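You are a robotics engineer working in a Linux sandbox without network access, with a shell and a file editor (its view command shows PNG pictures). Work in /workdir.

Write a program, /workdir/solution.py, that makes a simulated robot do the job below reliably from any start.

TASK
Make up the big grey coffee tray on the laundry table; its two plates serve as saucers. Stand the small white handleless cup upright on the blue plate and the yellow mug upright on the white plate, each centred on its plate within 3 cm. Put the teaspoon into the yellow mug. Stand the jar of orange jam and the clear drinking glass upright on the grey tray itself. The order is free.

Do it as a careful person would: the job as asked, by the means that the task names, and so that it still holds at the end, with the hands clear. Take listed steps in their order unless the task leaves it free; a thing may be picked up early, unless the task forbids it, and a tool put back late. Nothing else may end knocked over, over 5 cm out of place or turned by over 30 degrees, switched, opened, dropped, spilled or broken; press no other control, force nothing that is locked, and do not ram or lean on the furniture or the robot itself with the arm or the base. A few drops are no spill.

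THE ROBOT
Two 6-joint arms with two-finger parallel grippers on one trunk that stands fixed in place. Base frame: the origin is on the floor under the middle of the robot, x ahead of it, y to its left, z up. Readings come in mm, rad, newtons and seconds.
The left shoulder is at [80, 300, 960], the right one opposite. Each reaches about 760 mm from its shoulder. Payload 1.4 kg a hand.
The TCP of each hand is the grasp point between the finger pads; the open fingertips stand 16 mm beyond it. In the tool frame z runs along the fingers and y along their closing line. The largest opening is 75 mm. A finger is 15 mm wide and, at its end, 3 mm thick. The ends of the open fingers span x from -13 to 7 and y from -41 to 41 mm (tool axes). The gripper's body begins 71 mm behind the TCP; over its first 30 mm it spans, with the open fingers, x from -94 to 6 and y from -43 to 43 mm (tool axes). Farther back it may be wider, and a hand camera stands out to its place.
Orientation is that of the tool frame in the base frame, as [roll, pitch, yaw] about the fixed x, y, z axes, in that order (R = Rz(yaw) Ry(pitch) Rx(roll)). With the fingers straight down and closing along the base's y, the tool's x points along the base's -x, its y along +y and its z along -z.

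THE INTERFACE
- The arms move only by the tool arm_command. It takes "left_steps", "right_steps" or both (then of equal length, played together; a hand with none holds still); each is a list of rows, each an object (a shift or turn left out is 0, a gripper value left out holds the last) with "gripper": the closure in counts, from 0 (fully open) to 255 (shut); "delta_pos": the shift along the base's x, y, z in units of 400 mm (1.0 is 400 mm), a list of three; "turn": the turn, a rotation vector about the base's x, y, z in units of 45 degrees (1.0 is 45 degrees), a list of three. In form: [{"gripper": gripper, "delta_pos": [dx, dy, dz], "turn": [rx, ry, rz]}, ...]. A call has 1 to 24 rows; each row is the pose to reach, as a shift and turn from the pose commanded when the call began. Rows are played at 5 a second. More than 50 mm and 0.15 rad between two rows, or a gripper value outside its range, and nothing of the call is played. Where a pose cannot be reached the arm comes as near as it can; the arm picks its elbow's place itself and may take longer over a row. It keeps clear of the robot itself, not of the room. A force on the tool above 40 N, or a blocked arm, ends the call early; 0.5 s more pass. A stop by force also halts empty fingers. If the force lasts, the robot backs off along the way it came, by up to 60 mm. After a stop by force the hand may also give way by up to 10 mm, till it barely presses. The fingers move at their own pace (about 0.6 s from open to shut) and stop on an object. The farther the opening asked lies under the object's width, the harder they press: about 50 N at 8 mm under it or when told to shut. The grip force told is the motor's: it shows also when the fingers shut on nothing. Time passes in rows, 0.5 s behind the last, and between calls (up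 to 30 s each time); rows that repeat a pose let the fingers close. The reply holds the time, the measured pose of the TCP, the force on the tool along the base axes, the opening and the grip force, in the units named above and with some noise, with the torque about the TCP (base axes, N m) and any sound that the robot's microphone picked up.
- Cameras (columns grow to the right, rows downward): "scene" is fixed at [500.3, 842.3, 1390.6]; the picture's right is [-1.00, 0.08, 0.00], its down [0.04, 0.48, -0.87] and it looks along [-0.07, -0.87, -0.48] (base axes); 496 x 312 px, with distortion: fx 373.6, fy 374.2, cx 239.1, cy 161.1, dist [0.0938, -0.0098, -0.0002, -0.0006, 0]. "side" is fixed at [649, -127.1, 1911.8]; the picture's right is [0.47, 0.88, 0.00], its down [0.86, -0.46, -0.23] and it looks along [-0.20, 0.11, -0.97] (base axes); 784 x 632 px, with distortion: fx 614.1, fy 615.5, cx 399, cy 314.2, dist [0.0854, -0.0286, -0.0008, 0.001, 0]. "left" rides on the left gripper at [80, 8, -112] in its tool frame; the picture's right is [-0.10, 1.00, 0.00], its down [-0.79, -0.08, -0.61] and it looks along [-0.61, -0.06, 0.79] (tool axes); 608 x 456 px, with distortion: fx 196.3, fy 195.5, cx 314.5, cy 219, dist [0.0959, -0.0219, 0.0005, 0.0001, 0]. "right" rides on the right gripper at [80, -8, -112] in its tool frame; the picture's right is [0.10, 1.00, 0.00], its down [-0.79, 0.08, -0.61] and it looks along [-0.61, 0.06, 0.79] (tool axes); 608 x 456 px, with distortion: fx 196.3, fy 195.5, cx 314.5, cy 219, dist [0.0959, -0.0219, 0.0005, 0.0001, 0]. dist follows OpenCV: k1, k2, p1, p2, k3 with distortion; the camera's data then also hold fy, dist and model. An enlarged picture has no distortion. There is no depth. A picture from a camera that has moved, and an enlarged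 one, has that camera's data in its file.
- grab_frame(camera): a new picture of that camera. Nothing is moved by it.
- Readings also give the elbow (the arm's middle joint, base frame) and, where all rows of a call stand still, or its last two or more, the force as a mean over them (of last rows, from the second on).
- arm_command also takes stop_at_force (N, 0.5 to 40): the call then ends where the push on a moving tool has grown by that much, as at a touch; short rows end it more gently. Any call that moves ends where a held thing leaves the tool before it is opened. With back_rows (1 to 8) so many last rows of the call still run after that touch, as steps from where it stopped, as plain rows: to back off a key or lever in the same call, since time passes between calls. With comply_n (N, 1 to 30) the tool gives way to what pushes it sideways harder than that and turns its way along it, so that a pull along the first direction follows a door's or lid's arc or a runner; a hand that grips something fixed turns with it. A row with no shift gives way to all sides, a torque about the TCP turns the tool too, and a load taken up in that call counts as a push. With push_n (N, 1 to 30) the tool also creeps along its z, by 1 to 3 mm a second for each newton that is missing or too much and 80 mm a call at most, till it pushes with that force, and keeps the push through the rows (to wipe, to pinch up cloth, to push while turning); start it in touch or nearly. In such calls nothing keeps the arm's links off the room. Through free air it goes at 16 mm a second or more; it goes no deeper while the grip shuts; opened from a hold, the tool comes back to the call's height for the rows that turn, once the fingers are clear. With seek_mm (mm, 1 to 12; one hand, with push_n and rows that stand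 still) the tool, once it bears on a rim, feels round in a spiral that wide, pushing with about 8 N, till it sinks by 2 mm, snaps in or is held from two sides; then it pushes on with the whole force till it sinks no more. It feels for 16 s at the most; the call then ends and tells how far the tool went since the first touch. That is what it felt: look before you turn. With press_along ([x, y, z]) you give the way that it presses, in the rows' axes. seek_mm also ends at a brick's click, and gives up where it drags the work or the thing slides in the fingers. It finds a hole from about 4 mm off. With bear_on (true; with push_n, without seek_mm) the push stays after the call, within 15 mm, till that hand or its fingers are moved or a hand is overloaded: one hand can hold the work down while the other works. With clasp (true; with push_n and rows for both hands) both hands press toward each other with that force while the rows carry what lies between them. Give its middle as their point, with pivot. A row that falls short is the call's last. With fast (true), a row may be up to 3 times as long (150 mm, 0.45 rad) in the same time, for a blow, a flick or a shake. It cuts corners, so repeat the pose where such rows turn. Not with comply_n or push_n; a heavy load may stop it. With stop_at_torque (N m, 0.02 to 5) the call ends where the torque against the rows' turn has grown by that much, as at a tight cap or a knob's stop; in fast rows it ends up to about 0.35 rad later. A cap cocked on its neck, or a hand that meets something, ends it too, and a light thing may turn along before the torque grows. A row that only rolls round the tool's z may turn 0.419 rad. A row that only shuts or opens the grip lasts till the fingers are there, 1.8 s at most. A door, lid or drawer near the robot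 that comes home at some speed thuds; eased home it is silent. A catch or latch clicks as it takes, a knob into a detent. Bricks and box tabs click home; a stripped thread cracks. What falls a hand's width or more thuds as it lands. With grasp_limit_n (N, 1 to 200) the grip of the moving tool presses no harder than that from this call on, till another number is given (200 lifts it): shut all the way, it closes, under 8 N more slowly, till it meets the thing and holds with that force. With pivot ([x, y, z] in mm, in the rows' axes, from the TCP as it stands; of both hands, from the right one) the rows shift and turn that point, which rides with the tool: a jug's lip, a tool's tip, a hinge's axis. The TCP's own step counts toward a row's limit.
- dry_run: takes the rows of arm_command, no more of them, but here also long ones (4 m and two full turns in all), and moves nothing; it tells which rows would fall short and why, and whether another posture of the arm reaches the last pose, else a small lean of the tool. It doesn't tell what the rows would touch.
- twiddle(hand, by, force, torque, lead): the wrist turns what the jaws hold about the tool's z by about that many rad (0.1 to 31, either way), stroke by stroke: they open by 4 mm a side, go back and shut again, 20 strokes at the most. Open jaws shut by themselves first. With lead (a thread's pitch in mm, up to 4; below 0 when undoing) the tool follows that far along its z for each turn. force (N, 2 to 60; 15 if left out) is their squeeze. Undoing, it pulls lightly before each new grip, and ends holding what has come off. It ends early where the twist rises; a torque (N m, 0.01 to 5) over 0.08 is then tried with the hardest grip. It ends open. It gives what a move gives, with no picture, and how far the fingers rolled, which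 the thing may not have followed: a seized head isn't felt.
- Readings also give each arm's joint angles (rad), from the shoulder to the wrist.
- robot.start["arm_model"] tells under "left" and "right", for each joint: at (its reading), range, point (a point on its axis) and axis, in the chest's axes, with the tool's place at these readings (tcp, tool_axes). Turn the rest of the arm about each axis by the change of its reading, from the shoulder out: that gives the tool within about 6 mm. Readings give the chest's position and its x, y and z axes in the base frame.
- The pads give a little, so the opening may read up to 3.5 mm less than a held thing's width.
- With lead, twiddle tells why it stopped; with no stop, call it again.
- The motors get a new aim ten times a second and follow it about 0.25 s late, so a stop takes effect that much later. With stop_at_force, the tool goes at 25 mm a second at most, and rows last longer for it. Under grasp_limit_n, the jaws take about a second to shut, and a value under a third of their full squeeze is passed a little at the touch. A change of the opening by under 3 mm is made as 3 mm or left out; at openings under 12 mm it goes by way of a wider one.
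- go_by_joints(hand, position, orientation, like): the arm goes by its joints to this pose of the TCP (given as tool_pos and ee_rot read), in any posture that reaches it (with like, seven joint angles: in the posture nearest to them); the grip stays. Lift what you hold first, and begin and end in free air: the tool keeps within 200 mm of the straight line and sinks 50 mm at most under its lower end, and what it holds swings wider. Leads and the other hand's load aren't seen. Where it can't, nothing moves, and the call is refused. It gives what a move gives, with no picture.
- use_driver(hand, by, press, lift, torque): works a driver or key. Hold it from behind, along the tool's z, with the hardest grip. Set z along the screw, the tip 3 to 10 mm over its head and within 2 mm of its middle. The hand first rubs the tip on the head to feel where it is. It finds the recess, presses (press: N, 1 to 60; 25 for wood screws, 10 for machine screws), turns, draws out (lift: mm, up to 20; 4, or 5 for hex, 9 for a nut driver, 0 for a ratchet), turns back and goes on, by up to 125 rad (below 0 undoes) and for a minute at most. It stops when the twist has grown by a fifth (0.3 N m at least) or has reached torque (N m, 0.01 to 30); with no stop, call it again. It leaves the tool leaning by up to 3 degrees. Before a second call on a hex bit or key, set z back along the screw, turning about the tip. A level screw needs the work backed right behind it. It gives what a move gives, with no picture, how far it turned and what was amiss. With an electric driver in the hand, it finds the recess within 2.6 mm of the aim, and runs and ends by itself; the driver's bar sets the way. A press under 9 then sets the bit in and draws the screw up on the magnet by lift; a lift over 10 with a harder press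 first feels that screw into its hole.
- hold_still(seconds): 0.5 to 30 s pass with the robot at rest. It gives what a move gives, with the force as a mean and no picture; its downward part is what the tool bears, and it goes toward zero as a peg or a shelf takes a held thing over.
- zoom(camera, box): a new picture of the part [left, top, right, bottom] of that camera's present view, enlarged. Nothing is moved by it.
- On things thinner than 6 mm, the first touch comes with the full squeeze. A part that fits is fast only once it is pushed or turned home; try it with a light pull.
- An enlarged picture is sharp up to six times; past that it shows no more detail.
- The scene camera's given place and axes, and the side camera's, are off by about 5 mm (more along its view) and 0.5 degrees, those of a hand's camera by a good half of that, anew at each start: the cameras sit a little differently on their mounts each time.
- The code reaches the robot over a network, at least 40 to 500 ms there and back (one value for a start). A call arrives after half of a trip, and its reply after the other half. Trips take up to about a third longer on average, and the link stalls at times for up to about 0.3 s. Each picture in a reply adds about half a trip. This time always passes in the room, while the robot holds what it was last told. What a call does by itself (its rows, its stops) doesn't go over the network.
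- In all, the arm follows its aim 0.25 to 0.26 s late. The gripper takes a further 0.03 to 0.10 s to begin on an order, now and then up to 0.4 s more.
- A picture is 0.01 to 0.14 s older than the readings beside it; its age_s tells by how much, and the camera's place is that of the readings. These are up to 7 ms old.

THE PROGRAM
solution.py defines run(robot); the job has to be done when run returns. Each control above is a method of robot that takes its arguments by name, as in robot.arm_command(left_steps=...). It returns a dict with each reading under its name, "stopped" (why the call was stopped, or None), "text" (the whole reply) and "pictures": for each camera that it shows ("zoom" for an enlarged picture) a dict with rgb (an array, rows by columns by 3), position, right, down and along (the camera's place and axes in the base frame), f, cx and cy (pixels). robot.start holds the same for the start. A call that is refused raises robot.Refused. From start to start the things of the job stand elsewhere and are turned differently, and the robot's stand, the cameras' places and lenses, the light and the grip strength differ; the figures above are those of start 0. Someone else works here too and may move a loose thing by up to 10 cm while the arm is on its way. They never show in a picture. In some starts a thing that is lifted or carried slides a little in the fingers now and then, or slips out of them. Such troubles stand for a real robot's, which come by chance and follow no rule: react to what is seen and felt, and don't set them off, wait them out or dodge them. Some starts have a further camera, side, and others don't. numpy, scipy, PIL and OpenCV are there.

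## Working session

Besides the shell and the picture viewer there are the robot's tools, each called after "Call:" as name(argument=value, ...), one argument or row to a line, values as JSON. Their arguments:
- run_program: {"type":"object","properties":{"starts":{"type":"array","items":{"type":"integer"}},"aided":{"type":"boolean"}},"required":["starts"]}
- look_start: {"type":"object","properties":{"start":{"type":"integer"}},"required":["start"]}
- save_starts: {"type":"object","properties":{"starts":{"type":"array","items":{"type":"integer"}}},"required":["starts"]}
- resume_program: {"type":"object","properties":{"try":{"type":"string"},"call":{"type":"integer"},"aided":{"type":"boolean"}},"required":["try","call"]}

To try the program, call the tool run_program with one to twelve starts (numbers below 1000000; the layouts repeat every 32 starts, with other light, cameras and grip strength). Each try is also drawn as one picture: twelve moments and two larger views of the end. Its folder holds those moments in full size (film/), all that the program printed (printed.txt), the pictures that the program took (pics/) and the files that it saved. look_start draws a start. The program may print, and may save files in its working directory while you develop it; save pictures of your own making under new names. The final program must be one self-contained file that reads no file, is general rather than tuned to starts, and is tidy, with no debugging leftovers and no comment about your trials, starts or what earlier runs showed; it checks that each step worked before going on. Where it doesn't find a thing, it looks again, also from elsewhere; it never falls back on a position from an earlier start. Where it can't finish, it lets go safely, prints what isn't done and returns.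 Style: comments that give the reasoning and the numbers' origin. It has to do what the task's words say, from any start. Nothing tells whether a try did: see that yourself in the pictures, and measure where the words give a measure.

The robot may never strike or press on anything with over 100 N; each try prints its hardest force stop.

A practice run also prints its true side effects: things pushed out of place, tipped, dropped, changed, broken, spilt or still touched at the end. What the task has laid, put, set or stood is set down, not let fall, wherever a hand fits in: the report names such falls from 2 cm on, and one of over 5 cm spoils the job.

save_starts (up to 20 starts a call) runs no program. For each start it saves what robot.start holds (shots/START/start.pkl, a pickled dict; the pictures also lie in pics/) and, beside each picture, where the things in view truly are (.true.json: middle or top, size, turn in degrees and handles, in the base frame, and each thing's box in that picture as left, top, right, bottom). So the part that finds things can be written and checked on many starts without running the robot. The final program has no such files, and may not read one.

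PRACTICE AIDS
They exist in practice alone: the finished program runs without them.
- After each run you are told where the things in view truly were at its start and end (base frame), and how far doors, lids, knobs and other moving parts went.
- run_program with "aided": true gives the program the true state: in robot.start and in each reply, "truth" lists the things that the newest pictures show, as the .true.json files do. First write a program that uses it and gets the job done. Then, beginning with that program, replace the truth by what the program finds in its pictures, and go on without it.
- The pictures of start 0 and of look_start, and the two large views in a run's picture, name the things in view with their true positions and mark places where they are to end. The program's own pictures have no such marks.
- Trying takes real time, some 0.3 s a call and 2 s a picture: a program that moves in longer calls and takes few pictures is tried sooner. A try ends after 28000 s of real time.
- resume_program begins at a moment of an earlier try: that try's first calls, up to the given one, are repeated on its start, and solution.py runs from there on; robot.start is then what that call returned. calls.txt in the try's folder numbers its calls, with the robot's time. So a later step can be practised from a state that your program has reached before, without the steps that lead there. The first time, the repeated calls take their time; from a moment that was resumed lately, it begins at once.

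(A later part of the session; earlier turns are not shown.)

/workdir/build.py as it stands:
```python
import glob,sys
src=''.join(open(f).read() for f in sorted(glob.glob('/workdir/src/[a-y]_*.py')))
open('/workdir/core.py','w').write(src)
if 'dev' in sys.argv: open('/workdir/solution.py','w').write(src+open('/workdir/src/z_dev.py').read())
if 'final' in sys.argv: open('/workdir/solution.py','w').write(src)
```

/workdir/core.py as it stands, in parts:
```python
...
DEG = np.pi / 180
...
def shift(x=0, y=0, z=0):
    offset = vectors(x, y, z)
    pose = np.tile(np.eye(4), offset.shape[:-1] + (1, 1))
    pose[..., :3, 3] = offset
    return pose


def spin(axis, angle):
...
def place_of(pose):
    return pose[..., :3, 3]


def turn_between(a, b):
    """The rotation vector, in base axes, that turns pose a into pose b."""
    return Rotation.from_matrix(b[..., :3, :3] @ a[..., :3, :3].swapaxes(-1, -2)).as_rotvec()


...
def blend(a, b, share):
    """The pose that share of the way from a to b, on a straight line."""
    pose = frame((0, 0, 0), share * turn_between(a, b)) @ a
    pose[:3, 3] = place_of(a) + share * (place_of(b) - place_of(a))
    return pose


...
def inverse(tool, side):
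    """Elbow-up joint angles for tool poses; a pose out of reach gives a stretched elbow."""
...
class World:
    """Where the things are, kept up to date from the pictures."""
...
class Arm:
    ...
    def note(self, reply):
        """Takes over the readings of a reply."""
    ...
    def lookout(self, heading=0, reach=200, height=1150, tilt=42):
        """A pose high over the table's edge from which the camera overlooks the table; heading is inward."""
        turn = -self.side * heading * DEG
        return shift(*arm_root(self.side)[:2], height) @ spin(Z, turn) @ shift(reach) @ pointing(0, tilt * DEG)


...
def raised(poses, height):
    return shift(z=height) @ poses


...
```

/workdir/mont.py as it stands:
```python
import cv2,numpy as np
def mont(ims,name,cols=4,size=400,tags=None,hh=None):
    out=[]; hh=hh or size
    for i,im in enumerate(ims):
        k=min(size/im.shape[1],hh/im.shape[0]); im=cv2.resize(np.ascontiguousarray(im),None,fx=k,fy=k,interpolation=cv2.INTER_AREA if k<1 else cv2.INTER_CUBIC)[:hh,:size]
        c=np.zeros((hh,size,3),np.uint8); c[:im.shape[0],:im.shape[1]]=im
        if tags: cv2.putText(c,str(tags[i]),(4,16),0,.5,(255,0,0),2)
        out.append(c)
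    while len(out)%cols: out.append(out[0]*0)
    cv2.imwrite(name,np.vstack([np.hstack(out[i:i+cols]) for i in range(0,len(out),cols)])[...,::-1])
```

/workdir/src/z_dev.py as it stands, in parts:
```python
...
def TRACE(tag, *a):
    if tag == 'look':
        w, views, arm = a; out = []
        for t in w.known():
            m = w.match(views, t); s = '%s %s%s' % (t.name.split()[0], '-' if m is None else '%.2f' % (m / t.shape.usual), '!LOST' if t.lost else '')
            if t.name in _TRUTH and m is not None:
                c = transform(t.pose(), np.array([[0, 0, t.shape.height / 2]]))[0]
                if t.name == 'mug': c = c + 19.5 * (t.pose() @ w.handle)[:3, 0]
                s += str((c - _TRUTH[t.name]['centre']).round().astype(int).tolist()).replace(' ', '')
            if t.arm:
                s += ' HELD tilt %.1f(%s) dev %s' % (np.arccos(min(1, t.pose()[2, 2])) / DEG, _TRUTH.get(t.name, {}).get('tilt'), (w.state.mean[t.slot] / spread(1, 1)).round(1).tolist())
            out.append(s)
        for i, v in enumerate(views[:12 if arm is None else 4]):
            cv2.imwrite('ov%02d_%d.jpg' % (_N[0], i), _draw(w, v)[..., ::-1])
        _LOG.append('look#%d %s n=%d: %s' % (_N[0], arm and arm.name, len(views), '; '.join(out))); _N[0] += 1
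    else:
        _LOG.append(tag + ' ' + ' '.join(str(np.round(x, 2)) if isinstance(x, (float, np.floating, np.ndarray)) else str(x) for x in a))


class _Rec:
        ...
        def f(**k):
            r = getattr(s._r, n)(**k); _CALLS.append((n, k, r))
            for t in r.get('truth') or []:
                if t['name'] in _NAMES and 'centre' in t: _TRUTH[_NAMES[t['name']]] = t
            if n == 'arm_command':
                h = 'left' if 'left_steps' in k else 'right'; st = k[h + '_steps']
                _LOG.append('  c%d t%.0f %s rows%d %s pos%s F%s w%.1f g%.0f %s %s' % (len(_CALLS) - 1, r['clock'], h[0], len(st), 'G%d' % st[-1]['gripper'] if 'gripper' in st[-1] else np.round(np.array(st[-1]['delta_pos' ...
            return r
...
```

```bash
cd /workdir; cut -c1-330 runs/007_start1/trace.txt | head -75; tail -1 runs/007_start1/trace.txt
```

```text
  c1 t2 r rows6 [-0.7, 2.0, 154.9] pos[350.4, -506.2, 1034.7] F[0.2, -0.7, -1.1] w75.0 g0  
  c2 t5 r rows10 [-95.9, 247.0, 116.2] pos[256.9, -260.7, 1155.0] F[-0.7, 1.4, -3.8] w75.0 g0  
  c3 t7 l rows6 [-1.2, -1.1, 154.6] pos[378.0, 408.6, 1036.9] F[5.2, 2.6, 3.2] w75.0 g0  
  c4 t9 l rows7 [-119.2, -108.6, 113.9] pos[261.5, 299.9, 1150.8] F[1.2, 4.1, 0.5] w75.0 g0  
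best_of ['0.55', '0.55', '0.55', '0.29', '0.55']
best_of ['0.54', '0.54', '0.54']
best_of ['0.34', '0.34', '0.34']
best_of ['0.55', '0.55', '0.55']
best_of ['0.41', '0.21', '0.14']
best_of ['0.29', '0.09', '0.06']
best_of ['0.45', '0.21', '0.21']
best_of ['0.22', '0.08', '0.07']
best_of ['0.28', '0.12', '0.13']
look#0 None n=14: blue 0.87; white 1.24; tray 0.95; mug 1.13[-1,0,0]; jar 1.15[-2,0,2]; cup 1.09[-5,-1,0]; glass 1.01[-2,-1,-1]; spoon 1.09[-3,1,0]
  c21 t46 r rows1 G119 pos[256.1, -260.7, 1156.9] F[0.1, -0.1, 0.9] w40.0 g0  
grip cup 1 35 -15 1.0 0.96
  c22 t50 r rows14 [326.3, -237.6, -183.5] pos[576.3, -494.7, 978.6] F[-9.9, 4.6, -3.7] w40.0 g0  
best_of ['0.45', '0.19', '0.19']
look#1 right n=2: blue -; white -; tray -; mug -; jar -; cup 1.05[-5,-1,0]; glass -; spoon -
  c25 t53 r rows3 [5.3, -2.9, -19.6] pos[584.1, -499.0, 963.4] F[-2.8, 1.8, 1.7] w40.0 g0  
  c26 t54 r rows2 [-2.4, 1.4, -4.4] pos[582.7, -497.8, 955.4] F[3.0, -0.7, 1.7] w40.0 g0  
  c27 t55 r rows2 [-1.0, 0.2, 3.6] pos[582.4, -497.8, 958.1] F[-5.2, 2.8, -1.1] w40.0 g0  
  c28 t57 r rows5 [-0.8, 0.1, -29.1] pos[581.0, -496.8, 921.3] F[10.0, -3.2, 2.4] w40.0 g0  
stop None
  c29 t58 r rows2 [0.6, -1.0, 7.6] pos[581.2, -497.2, 922.9] F[7.5, -2.1, 2.0] w40.0 g0  
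  c30 t59 r rows2 [0.5, -0.6, 6.0] pos[582.8, -498.1, 928.9] F[-3.6, 1.5, -2.4] w40.0 g0  
best_of ['0.46', '0.25', '0.24']
look#2 right n=2: blue -; white -; tray -; mug -; jar -; cup 1.08[-5,0,0]; glass -; spoon -
  c33 t62 r rows1 G255 pos[583.1, -497.5, 929.3] F[1.7, -0.4, -0.2] w6.0 g53  
width 6.0
best_of ['0.44', '0.26', '0.24']
look#3 right n=2: blue -; white -; tray -; mug -; jar -; cup 0.98[-3,-1,-2]; glass -; spoon -
  c36 t66 r rows5 [-0.3, 0.1, 29.7] pos[579.9, -498.2, 962.1] F[-7.5, 3.3, -3.8] w6.0 g53  
stop None
look#4 right n=2: blue -; white -; tray -; mug -; jar -; cup 1.24[-5,0,1] HELD tilt 0.8(2) dev [-1.6, -0.3, 1.2, 0.9, -0.9, 0.0]; glass -; spoon -
  c39 t70 r rows14 [37.3, 294.3, 13.2] pos[614.5, -209.8, 974.8] F[-9.5, -2.4, -4.8] w6.0 g54  
look#5 right n=2: blue 0.87; white -; tray -; mug -; jar -; cup 1.05[-5,1,0] HELD tilt 1.1(0) dev [-0.4, -0.4, 0.6, 1.0, -2.4, -0.0]; glass -; spoon -
  c42 t74 r rows4 [3.1, 8.4, -22.2] pos[617.2, -201.2, 954.5] F[8.3, 1.3, 1.5] w6.0 g53  
  c43 t75 r rows2 [0.4, -0.3, -1.9] pos[617.4, -201.3, 950.8] F[1.3, 0.3, 0.6] w6.0 g53  
  c44 t76 r rows2 [0.2, -0.2, 1.8] pos[617.5, -201.2, 949.3] F[3.6, 0.9, -0.4] w6.0 g53  
  c45 t77 r rows2 [0.1, -0.3, 3.3] pos[617.9, -200.3, 948.9] F[5.2, 1.7, 0.9] w6.0 g52  
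  c46 t78 r rows1 [0.0, 0.0, -2.5] pos[617.7, -200.6, 948.0] F[4.5, 0.4, -0.1] w6.0 g53  
down 0 6.98
  c47 t79 r rows1 [0.0, 0.0, -2.5] pos[617.3, -200.7, 943.7] F[5.3, 0.7, 0.1] w6.0 g53  
down 1 3.07
  c48 t80 r rows1 [0.0, 0.0, -2.5] pos[617.6, -199.9, 939.6] F[5.4, 0.5, 0.5] w6.0 g53  
down 2 -0.81
  c49 t81 r rows1 [0.0, 0.0, -2.5] pos[618.5, -200.0, 939.1] F[9.0, 1.6, 1.7] w6.0 g53  
down 3 -1.24
  c50 t82 r rows1 [0.0, 0.0, -2.5] pos[619.1, -200.3, 938.7] F[1.7, -0.1, -1.2] w6.0 g53  
down 4 -2.67
  c51 t83 r rows1 [0.0, 0.0, -2.5] pos[620.6, -200.2, 938.4] F[8.3, 1.7, 1.6] w6.0 g53  
down 5 -1.25
  c52 t84 r rows1 [0.0, 0.0, -2.5] pos[620.5, -200.0, 937.9] F[1.7, 0.8, 0.9] w6.0 g53  
down 6 -2.46
  c53 t85 r rows1 [0.0, 0.0, -2.5] pos[620.6, -199.7, 938.0] F[8.8, 0.5, 2.4] w6.0 g52  
down 7 -2.68
  c54 t86 r rows1 [0.0, 0.0, -2.5] pos[620.7, -199.5, 937.9] F[8.0, 1.1, 3.4] w6.0 g53  
down 8 -2.15
look#6 right n=2: blue 0.94; white -; tray -; mug -; jar -; cup 0.59!LOST[-5,0,0] HELD tilt 1.2(1) dev [-0.3, -0.4, 0.6, 1.0, -2.4, -0.0]; glass -; spoon -
  c57 t90 r rows1 G180 pos[620.7, -200.2, 937.6] F[1.1, 0.2, 0.8] w22.0 g0  
  c58 t91 r rows5 [0.7, -0.2, 50.5] pos[624.7, -199.0, 995.0] F[3.6, 0.4, 1.4] w22.0 g0  
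best_of ['0.19', '0.08', '0.04']
best_of ['0.18', '0.06', '0.04']
look#7 right n=8: blue 0.59; white 1.11; tray 0.89; mug 1.22[-1,0,0]; jar 1.23[-2,0,2]; cup 0.38!LOST[-4,0,4]; glass 0.90[-2,0,-1]; spoon 1.11[-4,1,0]
  c67 t101 r rows13 [-363.3, -60.5, 155.9] pos[266.1, -257.7, 1148.6] F[1.0, 0.0, 2.1] w22.0 g0  
  c68 t102 l rows1 G119 pos[260.6, 299.2, 1152.9] F[0.7, 0.9, 0.9] w40.0 g0  
grip mug 1 45 -7 0.93 0.55
  c69 t105 l rows11 [319.9, 33.8, -168.2] pos[575.6, 334.2, 989.4] F[-3.0, -1.1, 0.0] w40.0 g0  
best_of ['0.40', '0.17', '0.11']
look#8 left n=2: blue -; white 1.30; tray -; mug 1.08[-1,1,0]; jar -; cup -!LOST; glass 0.81[-2,0,-1]; spoon -
  c72 t108 l rows3 [3.1, 7.2, -20.7] pos[582.4, 340.6, 971.8] F[0.1, 0.0, 2.5] w40.0 g0  
  c73 t109 l rows2 [-3.7, 0.7, -3.1] pos[578.4, 340.5, 963.8] F[-0.1, -1.1, 0.8] w40.0 g0  
  c74 t111 l rows2 [0.3, 0.8, 4.9] pos[576.6, 340.4, 963.4] F[-4.4, -1.0, -1.8] w40.0 g0  
  c75 t112 l rows2 [2.1, 0.9, 5.3] pos[577.3, 340.5, 965.0] F[-2.3, -0.7, -1.0] w40.0 g0  
cpu 51 s, calls 200
```

View /workdir/runs/007_start1/film.png

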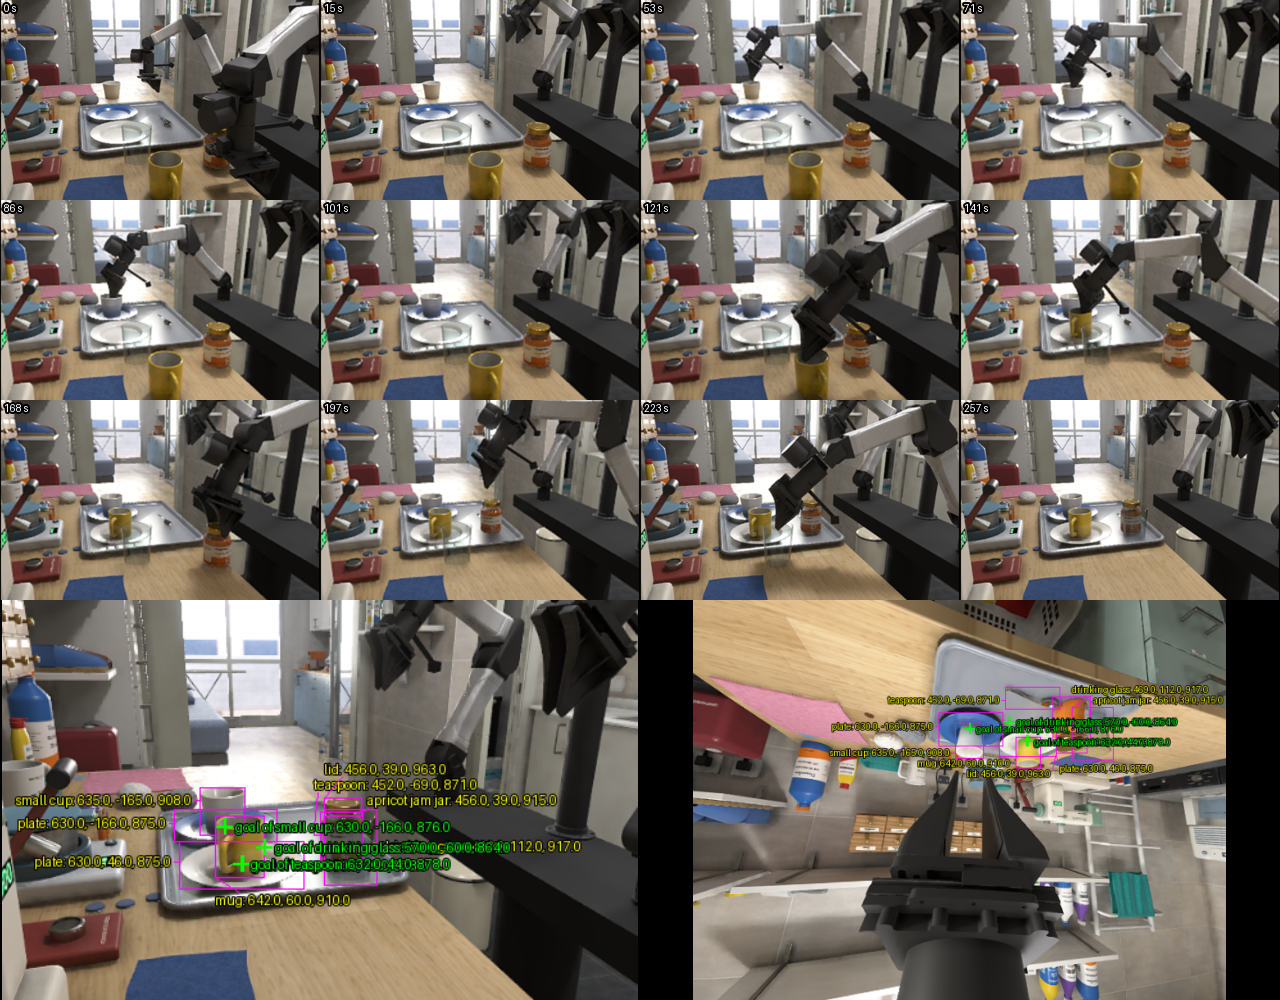

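```bash
cd /workdir; sed -i "s/            out.append(s)/            if m is not None or t.lost: out.append(s)/" src/z_dev.py; tail -n +76 runs/007_start1/trace.txt | grep -v "^best_of\|^stop None" | sed -E 's/[a-z]+ -(!LOST)?; ?//g; s/ spoon -$//' | awk '/^down/{d=d" "$3; next} /rows1 .0.0, 0.0, -2.5/{next} /rows2/{next} {if(d!=""){print "down"d; d=""} print}' | cut -c1-250
cat > ov.py <<'E'
import sys,cv2,glob
from mont import mont
d=sys.argv[1]; fs=[]
for a in sys.argv[2:]: fs+=sorted(glob.glob(f'{d}/ov{a}.jpg'))
n=len(fs); cols=2 if n<=4 else 3 if n<=9 else 4; W={2:608,3:560,4:456}[cols]
mont([cv2.imread(f)[...,::-1] for f in fs],'v/a.png',cols,W,[f.split('/')[-1][2:-4] for f in fs],W*3//4)
E
python3 ov.py runs/007_start1 02_0 04_0 06_0 06_1 07_0 12_0 13_0 16_1 18_0 23_0 25_0 26_1
```

```text
  c76 t114 l rows5 [1.6, 1.1, -26.3] pos[582.9, 342.0, 952.8] F[0.1, 0.1, 1.9] w40.0 g0  
look#9 left n=2: white 1.18; mug 1.13[0,1,0]; glass 0.86[-2,0,-1];
  c80 t118 l rows1 G255 pos[579.5, 342.6, 938.3] F[1.3, 0.6, 3.1] w8.5 g53  
width 8.5
look#10 left n=2: white 1.21; mug 1.08[2,1,-1]; glass 0.71[-2,0,-1];
  c83 t121 l rows5 [0.1, -0.7, 30.2] pos[568.1, 340.9, 942.7] F[-7.7, -1.1, -5.0] w8.2 g53  
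look#11 left n=2: white 1.26; mug 1.12[1,1,0] HELD tilt 3.1(3) dev [-0.6, -1.5, 0.3, -0.6, -1.2, 0.0]; glass 1.16[-3,-1,-1];
look#12 left n=2: blue 0.90; white 0.84; tray 0.64; mug 1.05[1,-4,1] HELD tilt 1.3(1) dev [-1.3, -1.3, 0.9, -1.0, -1.6, -0.0]; cup 0.32!LOST[-4,0,4];
  c89 t130 l rows4 [-4.5, -11.9, -24.8] pos[608.4, 15.6, 952.1] F[8.7, -4.0, 0.5] w8.2 g53  
down 16.21 8.49 1.39 -0.02 -2.39 -3.33 -1.9 -3.31 -2.13
look#13 left n=2: blue 0.77; white 0.75; mug 1.02[-2,-1,1] HELD tilt 1.0(1) dev [-1.2, -1.6, 1.0, -1.3, -1.7, 0.0]; cup 0.34!LOST[-4,0,4];
  c104 t146 l rows1 G180 pos[615.0, 12.5, 957.3] F[8.7, -3.6, 0.4] w22.2 g0  
  c105 t148 l rows5 [0.6, 1.2, 50.1] pos[615.9, 14.2, 1023.1] F[-8.3, 3.6, -2.8] w22.2 g0  
look#14 left n=2: blue 0.92; white 0.83; mug 0.63[-12,2,3]; cup 0.43!LOST[-4,0,4];
  c108 t151 l rows1 G0 pos[616.4, 14.1, 1023.8] F[-3.5, 1.0, -0.6] w75.0 g0  
grip jar 1 25 0 1.0 1.0
  c109 t154 l rows11 [-206.3, 263.0, -11.4] pos[411.0, 271.4, 1008.8] F[4.7, -1.1, 2.6] w75.0 g0  
look#15 left n=2: blue 0.98; white 1.32; tray 0.93; jar 0.93[-3,0,2]; cup 0.39!LOST[-4,0,4]; glass 0.72[75,82,-1]; spoon 0.92[-4,1,0]
  c112 t157 l rows3 [-3.6, 7.6, -11.2] pos[407.6, 281.0, 996.8] F[4.7, -1.8, 2.7] w75.0 g0  
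  c115 t162 l rows5 [0.3, -1.0, -30.3] pos[410.3, 279.8, 973.0] F[0.4, -0.4, 2.9] w75.0 g0  
look#16 left n=2: blue 0.98; white 1.31; tray 0.96; jar 0.96[-3,0,2]; cup 0.40!LOST[-4,0,4]; spoon 0.88[-4,0,0]
  c121 t168 l rows1 G255 pos[406.3, 277.7, 966.0] F[-0.3, 0.8, 0.2] w60.0 g53  
width 60.0
look#17 left n=2: blue 0.99; white 1.31; tray 0.99; mug 0.73[-13,2,3]; jar 0.91[-3,0,1]; cup 0.36!LOST[-4,0,4]; spoon 0.88[-4,0,0]
  c124 t172 l rows5 [0.2, 0.1, 30.0] pos[393.0, 278.8, 980.5] F[-4.5, 1.0, -7.5] w60.0 g53  
look#18 left n=2: blue 0.96; white 1.34; tray 0.96; jar 0.96[-3,1,2] HELD tilt 4.4(4) dev [-0.2, -0.1, 0.1, 0.1, 0.4, -0.0]; cup 0.37!LOST[-4,0,4]; spoon 0.92[-4,0,0]
  c127 t176 l rows13 [58.2, -241.7, 29.4] pos[454.3, 44.2, 1005.8] F[-6.3, 4.5, -8.8] w60.0 g53  
look#19 left n=2: blue 0.95; white 0.99; tray 1.03; mug 1.13[-13,2,3]; jar 0.99[-4,-1,1] HELD tilt 0.3(0) dev [-0.3, -0.2, 0.4, -0.2, 0.1, -0.0]; spoon 0.82[-4,0,0]
  c130 t179 l rows4 [-5.4, -9.4, -21.5] pos[449.4, 35.3, 979.8] F[6.6, -3.0, -1.1] w60.0 g53  
down 12.22 8.77 6.47 4.7 3.81 3.29 2.98 0.97 0.78
look#20 left n=2: white 1.01; tray 1.05; mug 1.04[-13,2,3]; jar 1.00[-3,-1,2] HELD tilt 0.9(1) dev [-0.5, -0.2, 0.3, -0.1, 0.2, -0.0]; spoon 0.68[-6,9,0]
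  c145 t195 l rows1 G0 pos[454.5, 30.6, 976.5] F[4.4, -3.2, -0.5] w75.0 g0  
  c146 t197 l rows5 [0.0, 0.4, 50.1] pos[458.3, 30.0, 1044.9] F[2.5, -1.3, 1.3] w75.0 g0  
look#21 left n=2: blue 1.11; white 1.09; tray 1.04; mug 1.12[-13,2,3]; jar 1.01[-4,0,2]; cup 0.42!LOST[-4,0,4]; spoon 0.80[-5,3,0]
  c149 t200 l rows1 G119 pos[457.7, 29.3, 1044.6] F[-2.4, 1.7, -1.3] w40.0 g0  
grip glass 1 45 -22 0.1 1.0
  c150 t203 l rows10 [218.5, 244.1, -37.3] pos[677.2, 272.7, 1001.3] F[6.2, -0.8, 0.4] w40.0 g0  
look#22 left n=8: blue 0.98; white 1.29; tray 0.96; mug 0.85[-13,3,3]; jar 1.11[-3,0,2]; cup 0.67!LOST[-4,0,4]; glass 0.92[-2,1,0]; spoon 1.25[-4,3,0]
  c159 t212 l rows10 [-77.9, -82.2, -5.4] pos[599.5, 196.2, 991.6] F[2.3, 0.4, 0.4] w40.0 g0  
  c163 t217 l rows5 [0.3, 1.2, -30.0] pos[597.8, 189.3, 968.4] F[8.2, -1.3, 2.0] w40.0 g0  
look#23 left n=2: blue 0.91; white 1.02; mug 0.92[-13,2,3]; cup 0.65!LOST[-7,6,3]; glass 0.85[-3,-1,0];
  c167 t221 l rows1 G255 pos[597.6, 189.8, 965.9] F[0.7, -0.7, -0.6] w6.0 g53  
width 6.0
look#24 left n=8: blue 0.92; white 1.18; tray 0.99; mug 0.89[-13,2,3]; jar 1.13[-3,-1,2]; cup 0.49!LOST[-6,6,3]; glass 0.75[-2,-1,-1]; spoon 1.27[-3,2,0]
  c176 t229 l rows5 [-0.0, -0.6, 30.1] pos[590.9, 190.2, 981.0] F[-4.1, 1.6, -4.0] w6.0 g53  
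look#25 left n=2: blue 0.91; white 1.03; mug 0.86[-13,2,3]; cup 0.57!LOST[-6,7,3]; glass 0.72[-2,-2,-1] HELD tilt 3.8(2) dev [0.1, 0.5, 0.3, 2.3, 0.5, 0.0];
  c179 t235 l rows16 [-164.9, -91.3, 22.8] pos[427.8, 101.5, 1017.2] F[-0.5, 0.4, -1.1] w6.0 g53  
look#26 left n=2: white 1.09; tray 0.94; mug 1.13[-13,1,3]; jar 0.91[-3,-1,2]; glass 0.85[-2,-3,0] HELD tilt 1.8(4) dev [-0.2, 1.0, 0.6, 2.6, -0.1, 0.0];
  c182 t238 l rows4 [-2.1, -4.8, -35.0] pos[423.9, 97.4, 980.9] F[0.6, 0.2, 0.1] w6.0 g53  
down 9.28 6.82 5.15 3.51 0.27 0.61 0.9 0.72 1.28
look#27 left n=2: white 1.00; tray 0.66; mug 0.99[-13,1,3]; jar 0.94[-3,-1,2]; glass 0.62[-3,-2,1] HELD tilt 2.4(4) dev [-0.4, 0.9, 0.8, 2.6, -0.3, 0.0];
  c195 t251 l rows1 G180 pos[433.9, 93.1, 971.1] F[0.5, 0.0, 2.5] w22.0 g0  
  c196 t252 l rows5 [0.3, 0.3, 50.0] pos[433.3, 93.2, 1006.8] F[0.4, 0.1, -2.0] w22.0 g0  
look#28 left n=2: white 1.10; tray 0.64; mug 0.98[-14,2,3]; jar 0.94[-3,-1,2]; glass 0.88[-3,-3,0];
  c199 t257 l rows10 [-168.5, 202.9, 150.0] pos[267.3, 294.7, 1162.4] F[0.4, -2.3, -2.7] w22.0 g0  
cpu 51 s, calls 200
```

View /workdir/v/a.png

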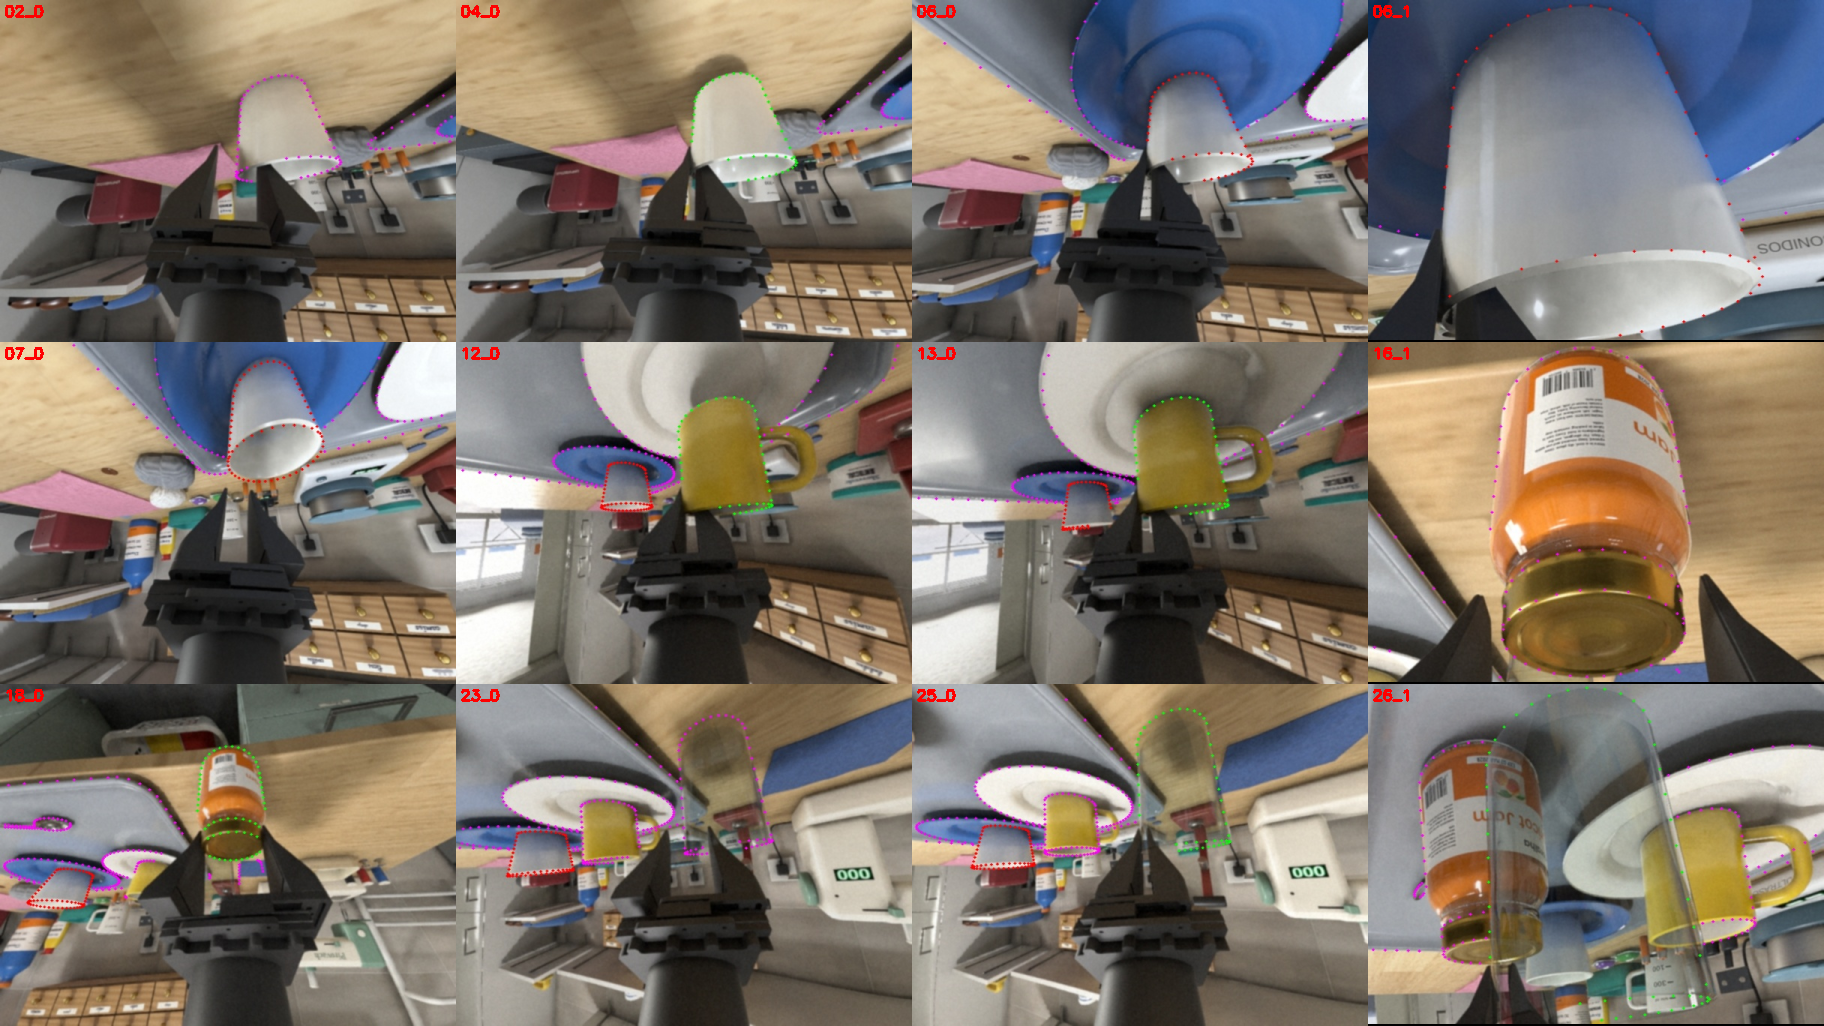

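```bash
cd /workdir; python3 build.py; (cat core.py; cat <<'E'

def run(robot):
    w=World(robot); out=[]
    for arm in w.arms.values():
        cmd=[arm.read.copy()]; h=arm.name
        def go(T,n=1,tag='',**k):
            rows=[blend(cmd[0],T,(i+1)/n) for i in range(n)]
            r=robot.arm_command(**{h+'_steps':[{'delta_pos':((place_of(p)-place_of(cmd[0]))/400).tolist(),'turn':(turn_between(cmd[0],p)/(45*DEG)).tolist()} for p in rows]},**k); cmd[0]=T; rep(r,tag)
        def rep(r,tag):
            arm.note(r); out.append('%s %-8s t%.1f dp%s dq%s F%s %s'%(h[0],tag,r['clock'],(place_of(arm.read)-place_of(cmd[0])).round(1).tolist(),((arm.joints-inverse(cmd[0],arm.side))*1000).round().astype(int).tolist(),r[h+'_contact_force'],r['stopped'] or ''))
        def hold(s): rep(robot.hold_still(seconds=s),'hold')
        go(shift(z=155)@cmd[0]@spin(Y,-0.52),8,'lift')
        go(arm.lookout(-40,540,1020,40),14,'out')
        hold(1);hold(1);hold(3)
        go(raised(cmd[0],-30),3,'-30'); hold(1);hold(3)
        for i in range(4): go(raised(cmd[0],-2.5),1,'-2.5')
        for i in range(4): go(raised(cmd[0],5),1,'+5')
        go(raised(cmd[0],30),3,'+30'); hold(1); hold(3)
        go(raised(cmd[0],-30),12,'-30slow'); go(cmd[0],3,'same'); go(cmd[0],3,'same')
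        go(raised(cmd[0],30),12,'+30slow'); go(cmd[0],3,'same')
        go(shift(20)@cmd[0],2,'x+20');go(shift(-20)@cmd[0],2,'x-20'); go(shift(0,20)@cmd[0],2,'y+20');go(shift(0,-20)@cmd[0],2,'y-20')
    open('servo.txt','w').write('\n'.join(out)+'\n')
E
) > solution.py
```

```text
(no output)
```

Call:
run_program(
  starts=[1],
  aided=true,
)

```text
start 1: the program ran to its end; ended at 102 s after 56 calls; force stops 0; side effects: none; picture: runs/008_start1/film.png
truly, at the start (base frame, mm): small cup middle [598.0, -457.0, 899.0], turned 134.0 degrees; plate middle [630.0, -166.0, 875.0], turned 90.0 degrees; mug middle [584.0, 392.0, 901.0], turned 90.0 degrees; plate middle [630.0, 46.0, 875.0], turned 90.0 degrees; teaspoon middle [450.0, -60.0, 871.0], turned 90.0 degrees; apricot jam jar middle [410.0, 280.0, 911.0], turned -167.0 degrees; drip tray top [570.0, -60.0, 864.0], turned 90.0 degrees; drinking glass middle [616.0, 225.0, 913.0], turned 5.0 degrees; lid middle [410.0, 280.0, 959.0], turned -167.0 degrees; coin middle [700.0, -470.0, 861.0], turned 90.0 degrees; brass bangle middle [720.0, 495.0, 870.0], turned 90.0 degrees; thread drawer middle [623.0, 540.0, 668.0], slid to 0.0 (shut 0.0, open 368.0); denim patch middle [733.0, 352.0, 861.0], its own corners [[673.0, 438.0, 862.0], [662.0, 280.0, 862.0], [789.0, 268.0, 863.0], [800.0, 426.0, 861.0]], 100% lying open; notions tray middle [720.0, 520.0, 880.0], turned -90.0 degrees; peg drawer middle [623.0, -600.0, 668.0], slid to 0.0 (shut 0.0, open 368.0); rolled sports sock pair middle [712.0, -347.0, 883.0]
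truly, at the end (base frame, mm): small cup middle [598.0, -457.0, 899.0], turned 134.0 degrees; plate middle [630.0, -166.0, 875.0], turned 90.0 degrees; mug middle [584.0, 392.0, 901.0], turned 90.0 degrees; plate middle [630.0, 46.0, 875.0], turned 90.0 degrees; teaspoon middle [450.0, -60.0, 871.0], turned 90.0 degrees; apricot jam jar middle [410.0, 280.0, 911.0], turned -167.0 degrees; drip tray top [570.0, -60.0, 864.0], turned 90.0 degrees; drinking glass middle [616.0, 225.0, 913.0], turned 5.0 degrees; steel bobbin middle [720.0, 640.0, 869.0], turned -90.0 degrees; steel bobbin middle [720.0, 680.0, 869.0], turned -90.0 degrees; notions tray middle [720.0, 520.0, 880.0], turned -90.0 degrees; brass bangle middle [720.0, 495.0, 870.0], turned 90.0 degrees; thread spool middle [780.0, 620.0, 887.0], turned 90.0 degrees; thread spool middle [780.0, 665.0, 887.0], turned 90.0 degrees; coin middle [700.0, -470.0, 861.0], turned 90.0 degrees; thread spool middle [780.0, 710.0, 887.0], turned 90.0 degrees
truly, parts that move: thread drawer slides from 0 (shut) to 368 (open) mm: 0 at the start, 0 to 0 on the way, 0 at the end; peg drawer slides from 0 (shut) to 368 (open) mm: 0 at the start, 0 to 0 on the way, 0 at the end
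```

```bash
cd /workdir; cat runs/008_start1/servo.txt
```

```text
r lift     t2.3 dp[2.6, 0.5, -6.1] dq[8, 15, 5, -7, 7, 10] F[-1.2, 1.9, -3.5] 
r out      t5.9 dp[-1.9, -0.7, 2.9] dq[-4, -11, 11, -5, -2, -2] F[-3.6, 1.7, -1.5] 
r hold     t7.7 dp[-1.8, -0.6, 3.0] dq[-4, -11, 9, -5, -2, -2] F[-4.5, 2.8, -2.1] 
r hold     t9.5 dp[-1.7, -0.6, 3.0] dq[-4, -11, 9, -5, -2, -2] F[-3.4, 2.5, -2.1] 
r hold     t13.3 dp[-1.6, -0.6, 3.0] dq[-4, -11, 9, -5, -2, -2] F[-3.7, 3.3, -1.8] 
r -30      t14.8 dp[-0.6, -1.0, -3.3] dq[-2, 15, -15, 15, -2, -2] F[3.8, -4.5, 1.4] 
r hold     t16.6 dp[-0.6, -0.9, -3.3] dq[-2, 15, -15, 15, -2, -2] F[3.5, -2.8, 2.1] 
r hold     t20.4 dp[-0.6, -0.7, -3.4] dq[-2, 13, -15, 15, -2, -2] F[3.0, -3.3, 1.6] 
r -2.5     t21.6 dp[-1.3, -0.1, -6.1] dq[-2, 11, -1, 6, -2, -2] F[8.3, -7.8, 2.2] 
r -2.5     t22.6 dp[-1.3, -0.2, -6.7] dq[-2, 12, 0, 6, -2, -2] F[5.2, -5.1, 1.6] 
r -2.5     t23.6 dp[-1.2, -0.3, -6.8] dq[-2, 13, -3, 6, -2, -2] F[5.2, -4.9, 0.4] 
r -2.5     t24.6 dp[-1.2, -0.3, -6.8] dq[-2, 12, 2, 4, -2, -2] F[8.9, -7.9, 2.9] 
r +5       t25.6 dp[-1.7, -0.8, -9.2] dq[-4, 10, 12, -8, -2, -2] F[-3.6, 3.2, -4.1] 
r +5       t26.6 dp[0.4, -1.2, -6.0] dq[-2, 8, 9, -11, -2, -2] F[-2.0, 0.2, -3.0] 
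r +5       t27.7 dp[0.6, -1.0, -4.9] dq[0, 5, 9, -12, -2, -2] F[-1.4, 1.1, -2.5] 
r +5       t28.7 dp[0.2, -0.3, -4.1] dq[0, 4, 9, -10, 0, -2] F[-7.1, 4.8, -5.1] 
r +30      t30.1 dp[-1.2, 0.8, 4.5] dq[0, -24, 30, -20, 0, 0] F[-6.2, 5.6, -5.7] 
r hold     t31.9 dp[-1.3, 0.9, 4.5] dq[0, -24, 28, -19, 0, 0] F[-5.6, 4.2, -2.7] 
r hold     t35.7 dp[-1.1, 0.9, 4.6] dq[0, -23, 28, -19, 0, 0] F[-5.6, 4.4, -2.8] 
r -30slow  t38.9 dp[-0.2, -0.4, -4.5] dq[-2, 11, -5, 6, -2, -2] F[5.0, -4.1, 2.3] 
r same     t40.3 dp[-0.5, -0.6, -4.5] dq[-2, 11, -5, 6, -2, -2] F[4.4, -3.4, 2.1] 
r same     t41.7 dp[-0.5, -0.6, -4.5] dq[-2, 11, -5, 6, -2, -2] F[4.2, -3.4, 2.4] 
r +30slow  t45.0 dp[-0.7, 0.5, 2.6] dq[0, -14, 17, -13, 0, 0] F[-3.6, 2.3, -2.0] 
r same     t46.4 dp[-0.8, 0.4, 2.7] dq[0, -14, 17, -13, 0, 0] F[-4.8, 2.7, -2.9] 
r x+20     t47.6 dp[-1.1, -1.0, 3.3] dq[-4, -18, 27, -21, -3, -4] F[-7.8, 6.6, -5.5] 
r x-20     t48.8 dp[2.0, 3.1, -7.0] dq[7, 7, 10, -1, 7, 7] F[9.8, -7.6, 5.5] 
r y+20     t50.0 dp[-1.0, 0.1, -6.2] dq[-1, 6, 6, 2, 0, -3] F[5.7, -5.1, 4.1] 
r y-20     t51.2 dp[0.5, 2.0, 5.6] dq[5, -23, 23, -17, 5, 5] F[-5.8, 5.2, -3.5] 
l lift     t53.6 dp[-2.1, -0.2, -5.6] dq[2, 13, 2, 11, 6, -1] F[-0.5, -2.2, -5.7] 
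l out      t57.2 dp[-0.6, -2.7, 3.8] dq[2, -23, 26, -14, -7, -9] F[-8.2, -7.9, -5.4] 
l hold     t59.0 dp[-0.6, -2.6, 4.0] dq[2, -23, 26, -16, -7, -9] F[-6.2, -5.1, -3.0] 
l hold     t60.8 dp[-0.6, -2.5, 4.0] dq[2, -23, 26, -14, -7, -9] F[-5.5, -4.8, -3.7] 
l hold     t64.7 dp[-0.6, -2.3, 4.1] dq[2, -22, 25, -14, -7, -9] F[-5.1, -4.5, -3.3] 
l -30      t66.1 dp[0.2, -1.7, -2.7] dq[2, 8, -6, 11, -7, -9] F[7.7, 6.6, 3.5] 
l hold     t67.9 dp[-0.1, -2.1, -4.3] dq[2, 8, -1, 10, -7, -9] F[4.7, 4.5, 1.7] 
l hold     t71.7 dp[-0.2, -2.1, -4.4] dq[2, 8, -1, 10, -7, -9] F[3.9, 3.5, 1.3] 
l -2.5     t72.7 dp[0.3, -2.0, -3.0] dq[2, 7, -6, 11, -5, -7] F[8.9, 7.1, 3.4] 
l -2.5     t73.7 dp[0.6, -1.3, -2.5] dq[2, 10, -10, 11, -5, -7] F[4.1, 4.7, 2.5] 
l -2.5     t74.7 dp[0.1, -1.4, -4.6] dq[2, 11, -5, 11, -5, -7] F[4.7, 4.1, 2.5] 
l -2.5     t75.7 dp[0.0, -1.0, -3.0] dq[0, 12, -14, 17, -5, -7] F[4.2, 3.2, 1.8] 
l +5       t76.8 dp[-0.4, -1.9, -8.3] dq[2, 10, 9, 1, -5, -7] F[-2.5, -1.8, -3.5] 
l +5       t77.8 dp[0.5, -2.6, -7.4] dq[3, 6, 13, -4, -5, -7] F[-4.1, -2.4, -5.7] 
l +5       t78.8 dp[1.7, -2.2, -3.4] dq[3, 3, 5, -4, -5, -5] F[2.8, 2.3, -0.1] 
l +5       t79.8 dp[1.5, -2.0, -1.2] dq[3, 0, 4, -3, -5, -7] F[-5.7, -3.8, -4.0] 
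l +30      t81.2 dp[0.3, -1.6, 3.3] dq[2, -10, 9, -5, -5, -5] F[-6.9, -5.6, -5.2] 
l hold     t83.0 dp[0.8, -1.0, 4.2] dq[2, -7, -2, 1, -5, -5] F[-2.5, -3.1, -2.2] 
l hold     t86.8 dp[0.8, -0.9, 4.2] dq[2, -5, -4, 1, -5, -5] F[-2.8, -2.4, -2.4] 
l -30slow  t90.0 dp[0.4, -0.7, -6.7] dq[0, 18, -12, 13, -5, -7] F[5.1, 3.6, 2.8] 
l same     t91.4 dp[0.4, -0.8, -6.6] dq[0, 18, -12, 13, -5, -7] F[4.5, 4.6, 2.7] 
l same     t92.8 dp[0.3, -0.8, -6.6] dq[0, 18, -10, 13, -5, -7] F[5.1, 3.3, 1.7] 
l +30slow  t96.1 dp[0.5, -2.0, 4.5] dq[2, -10, 3, -1, -5, -5] F[-9.5, -7.0, -6.3] 
l same     t97.5 dp[0.1, -1.4, 4.6] dq[2, -10, 3, -1, -5, -5] F[-5.6, -4.2, -3.7] 
l x+20     t98.7 dp[-1.2, -0.0, 5.0] dq[-3, -18, 16, -11, -5, -6] F[-9.0, -5.4, -5.6] 
l x-20     t99.9 dp[0.3, -2.7, -5.5] dq[5, 11, -4, 13, 2, 3] F[10.3, 7.8, 5.2] 
l y+20     t101.1 dp[0.0, -2.4, 6.4] dq[4, -18, 11, -5, 3, 5] F[-6.8, -7.1, -5.5] 
l y-20     t102.3 dp[-0.6, 1.0, -7.4] dq[-4, 26, -26, 27, -5, -7] F[7.2, 6.8, 3.1] 
```

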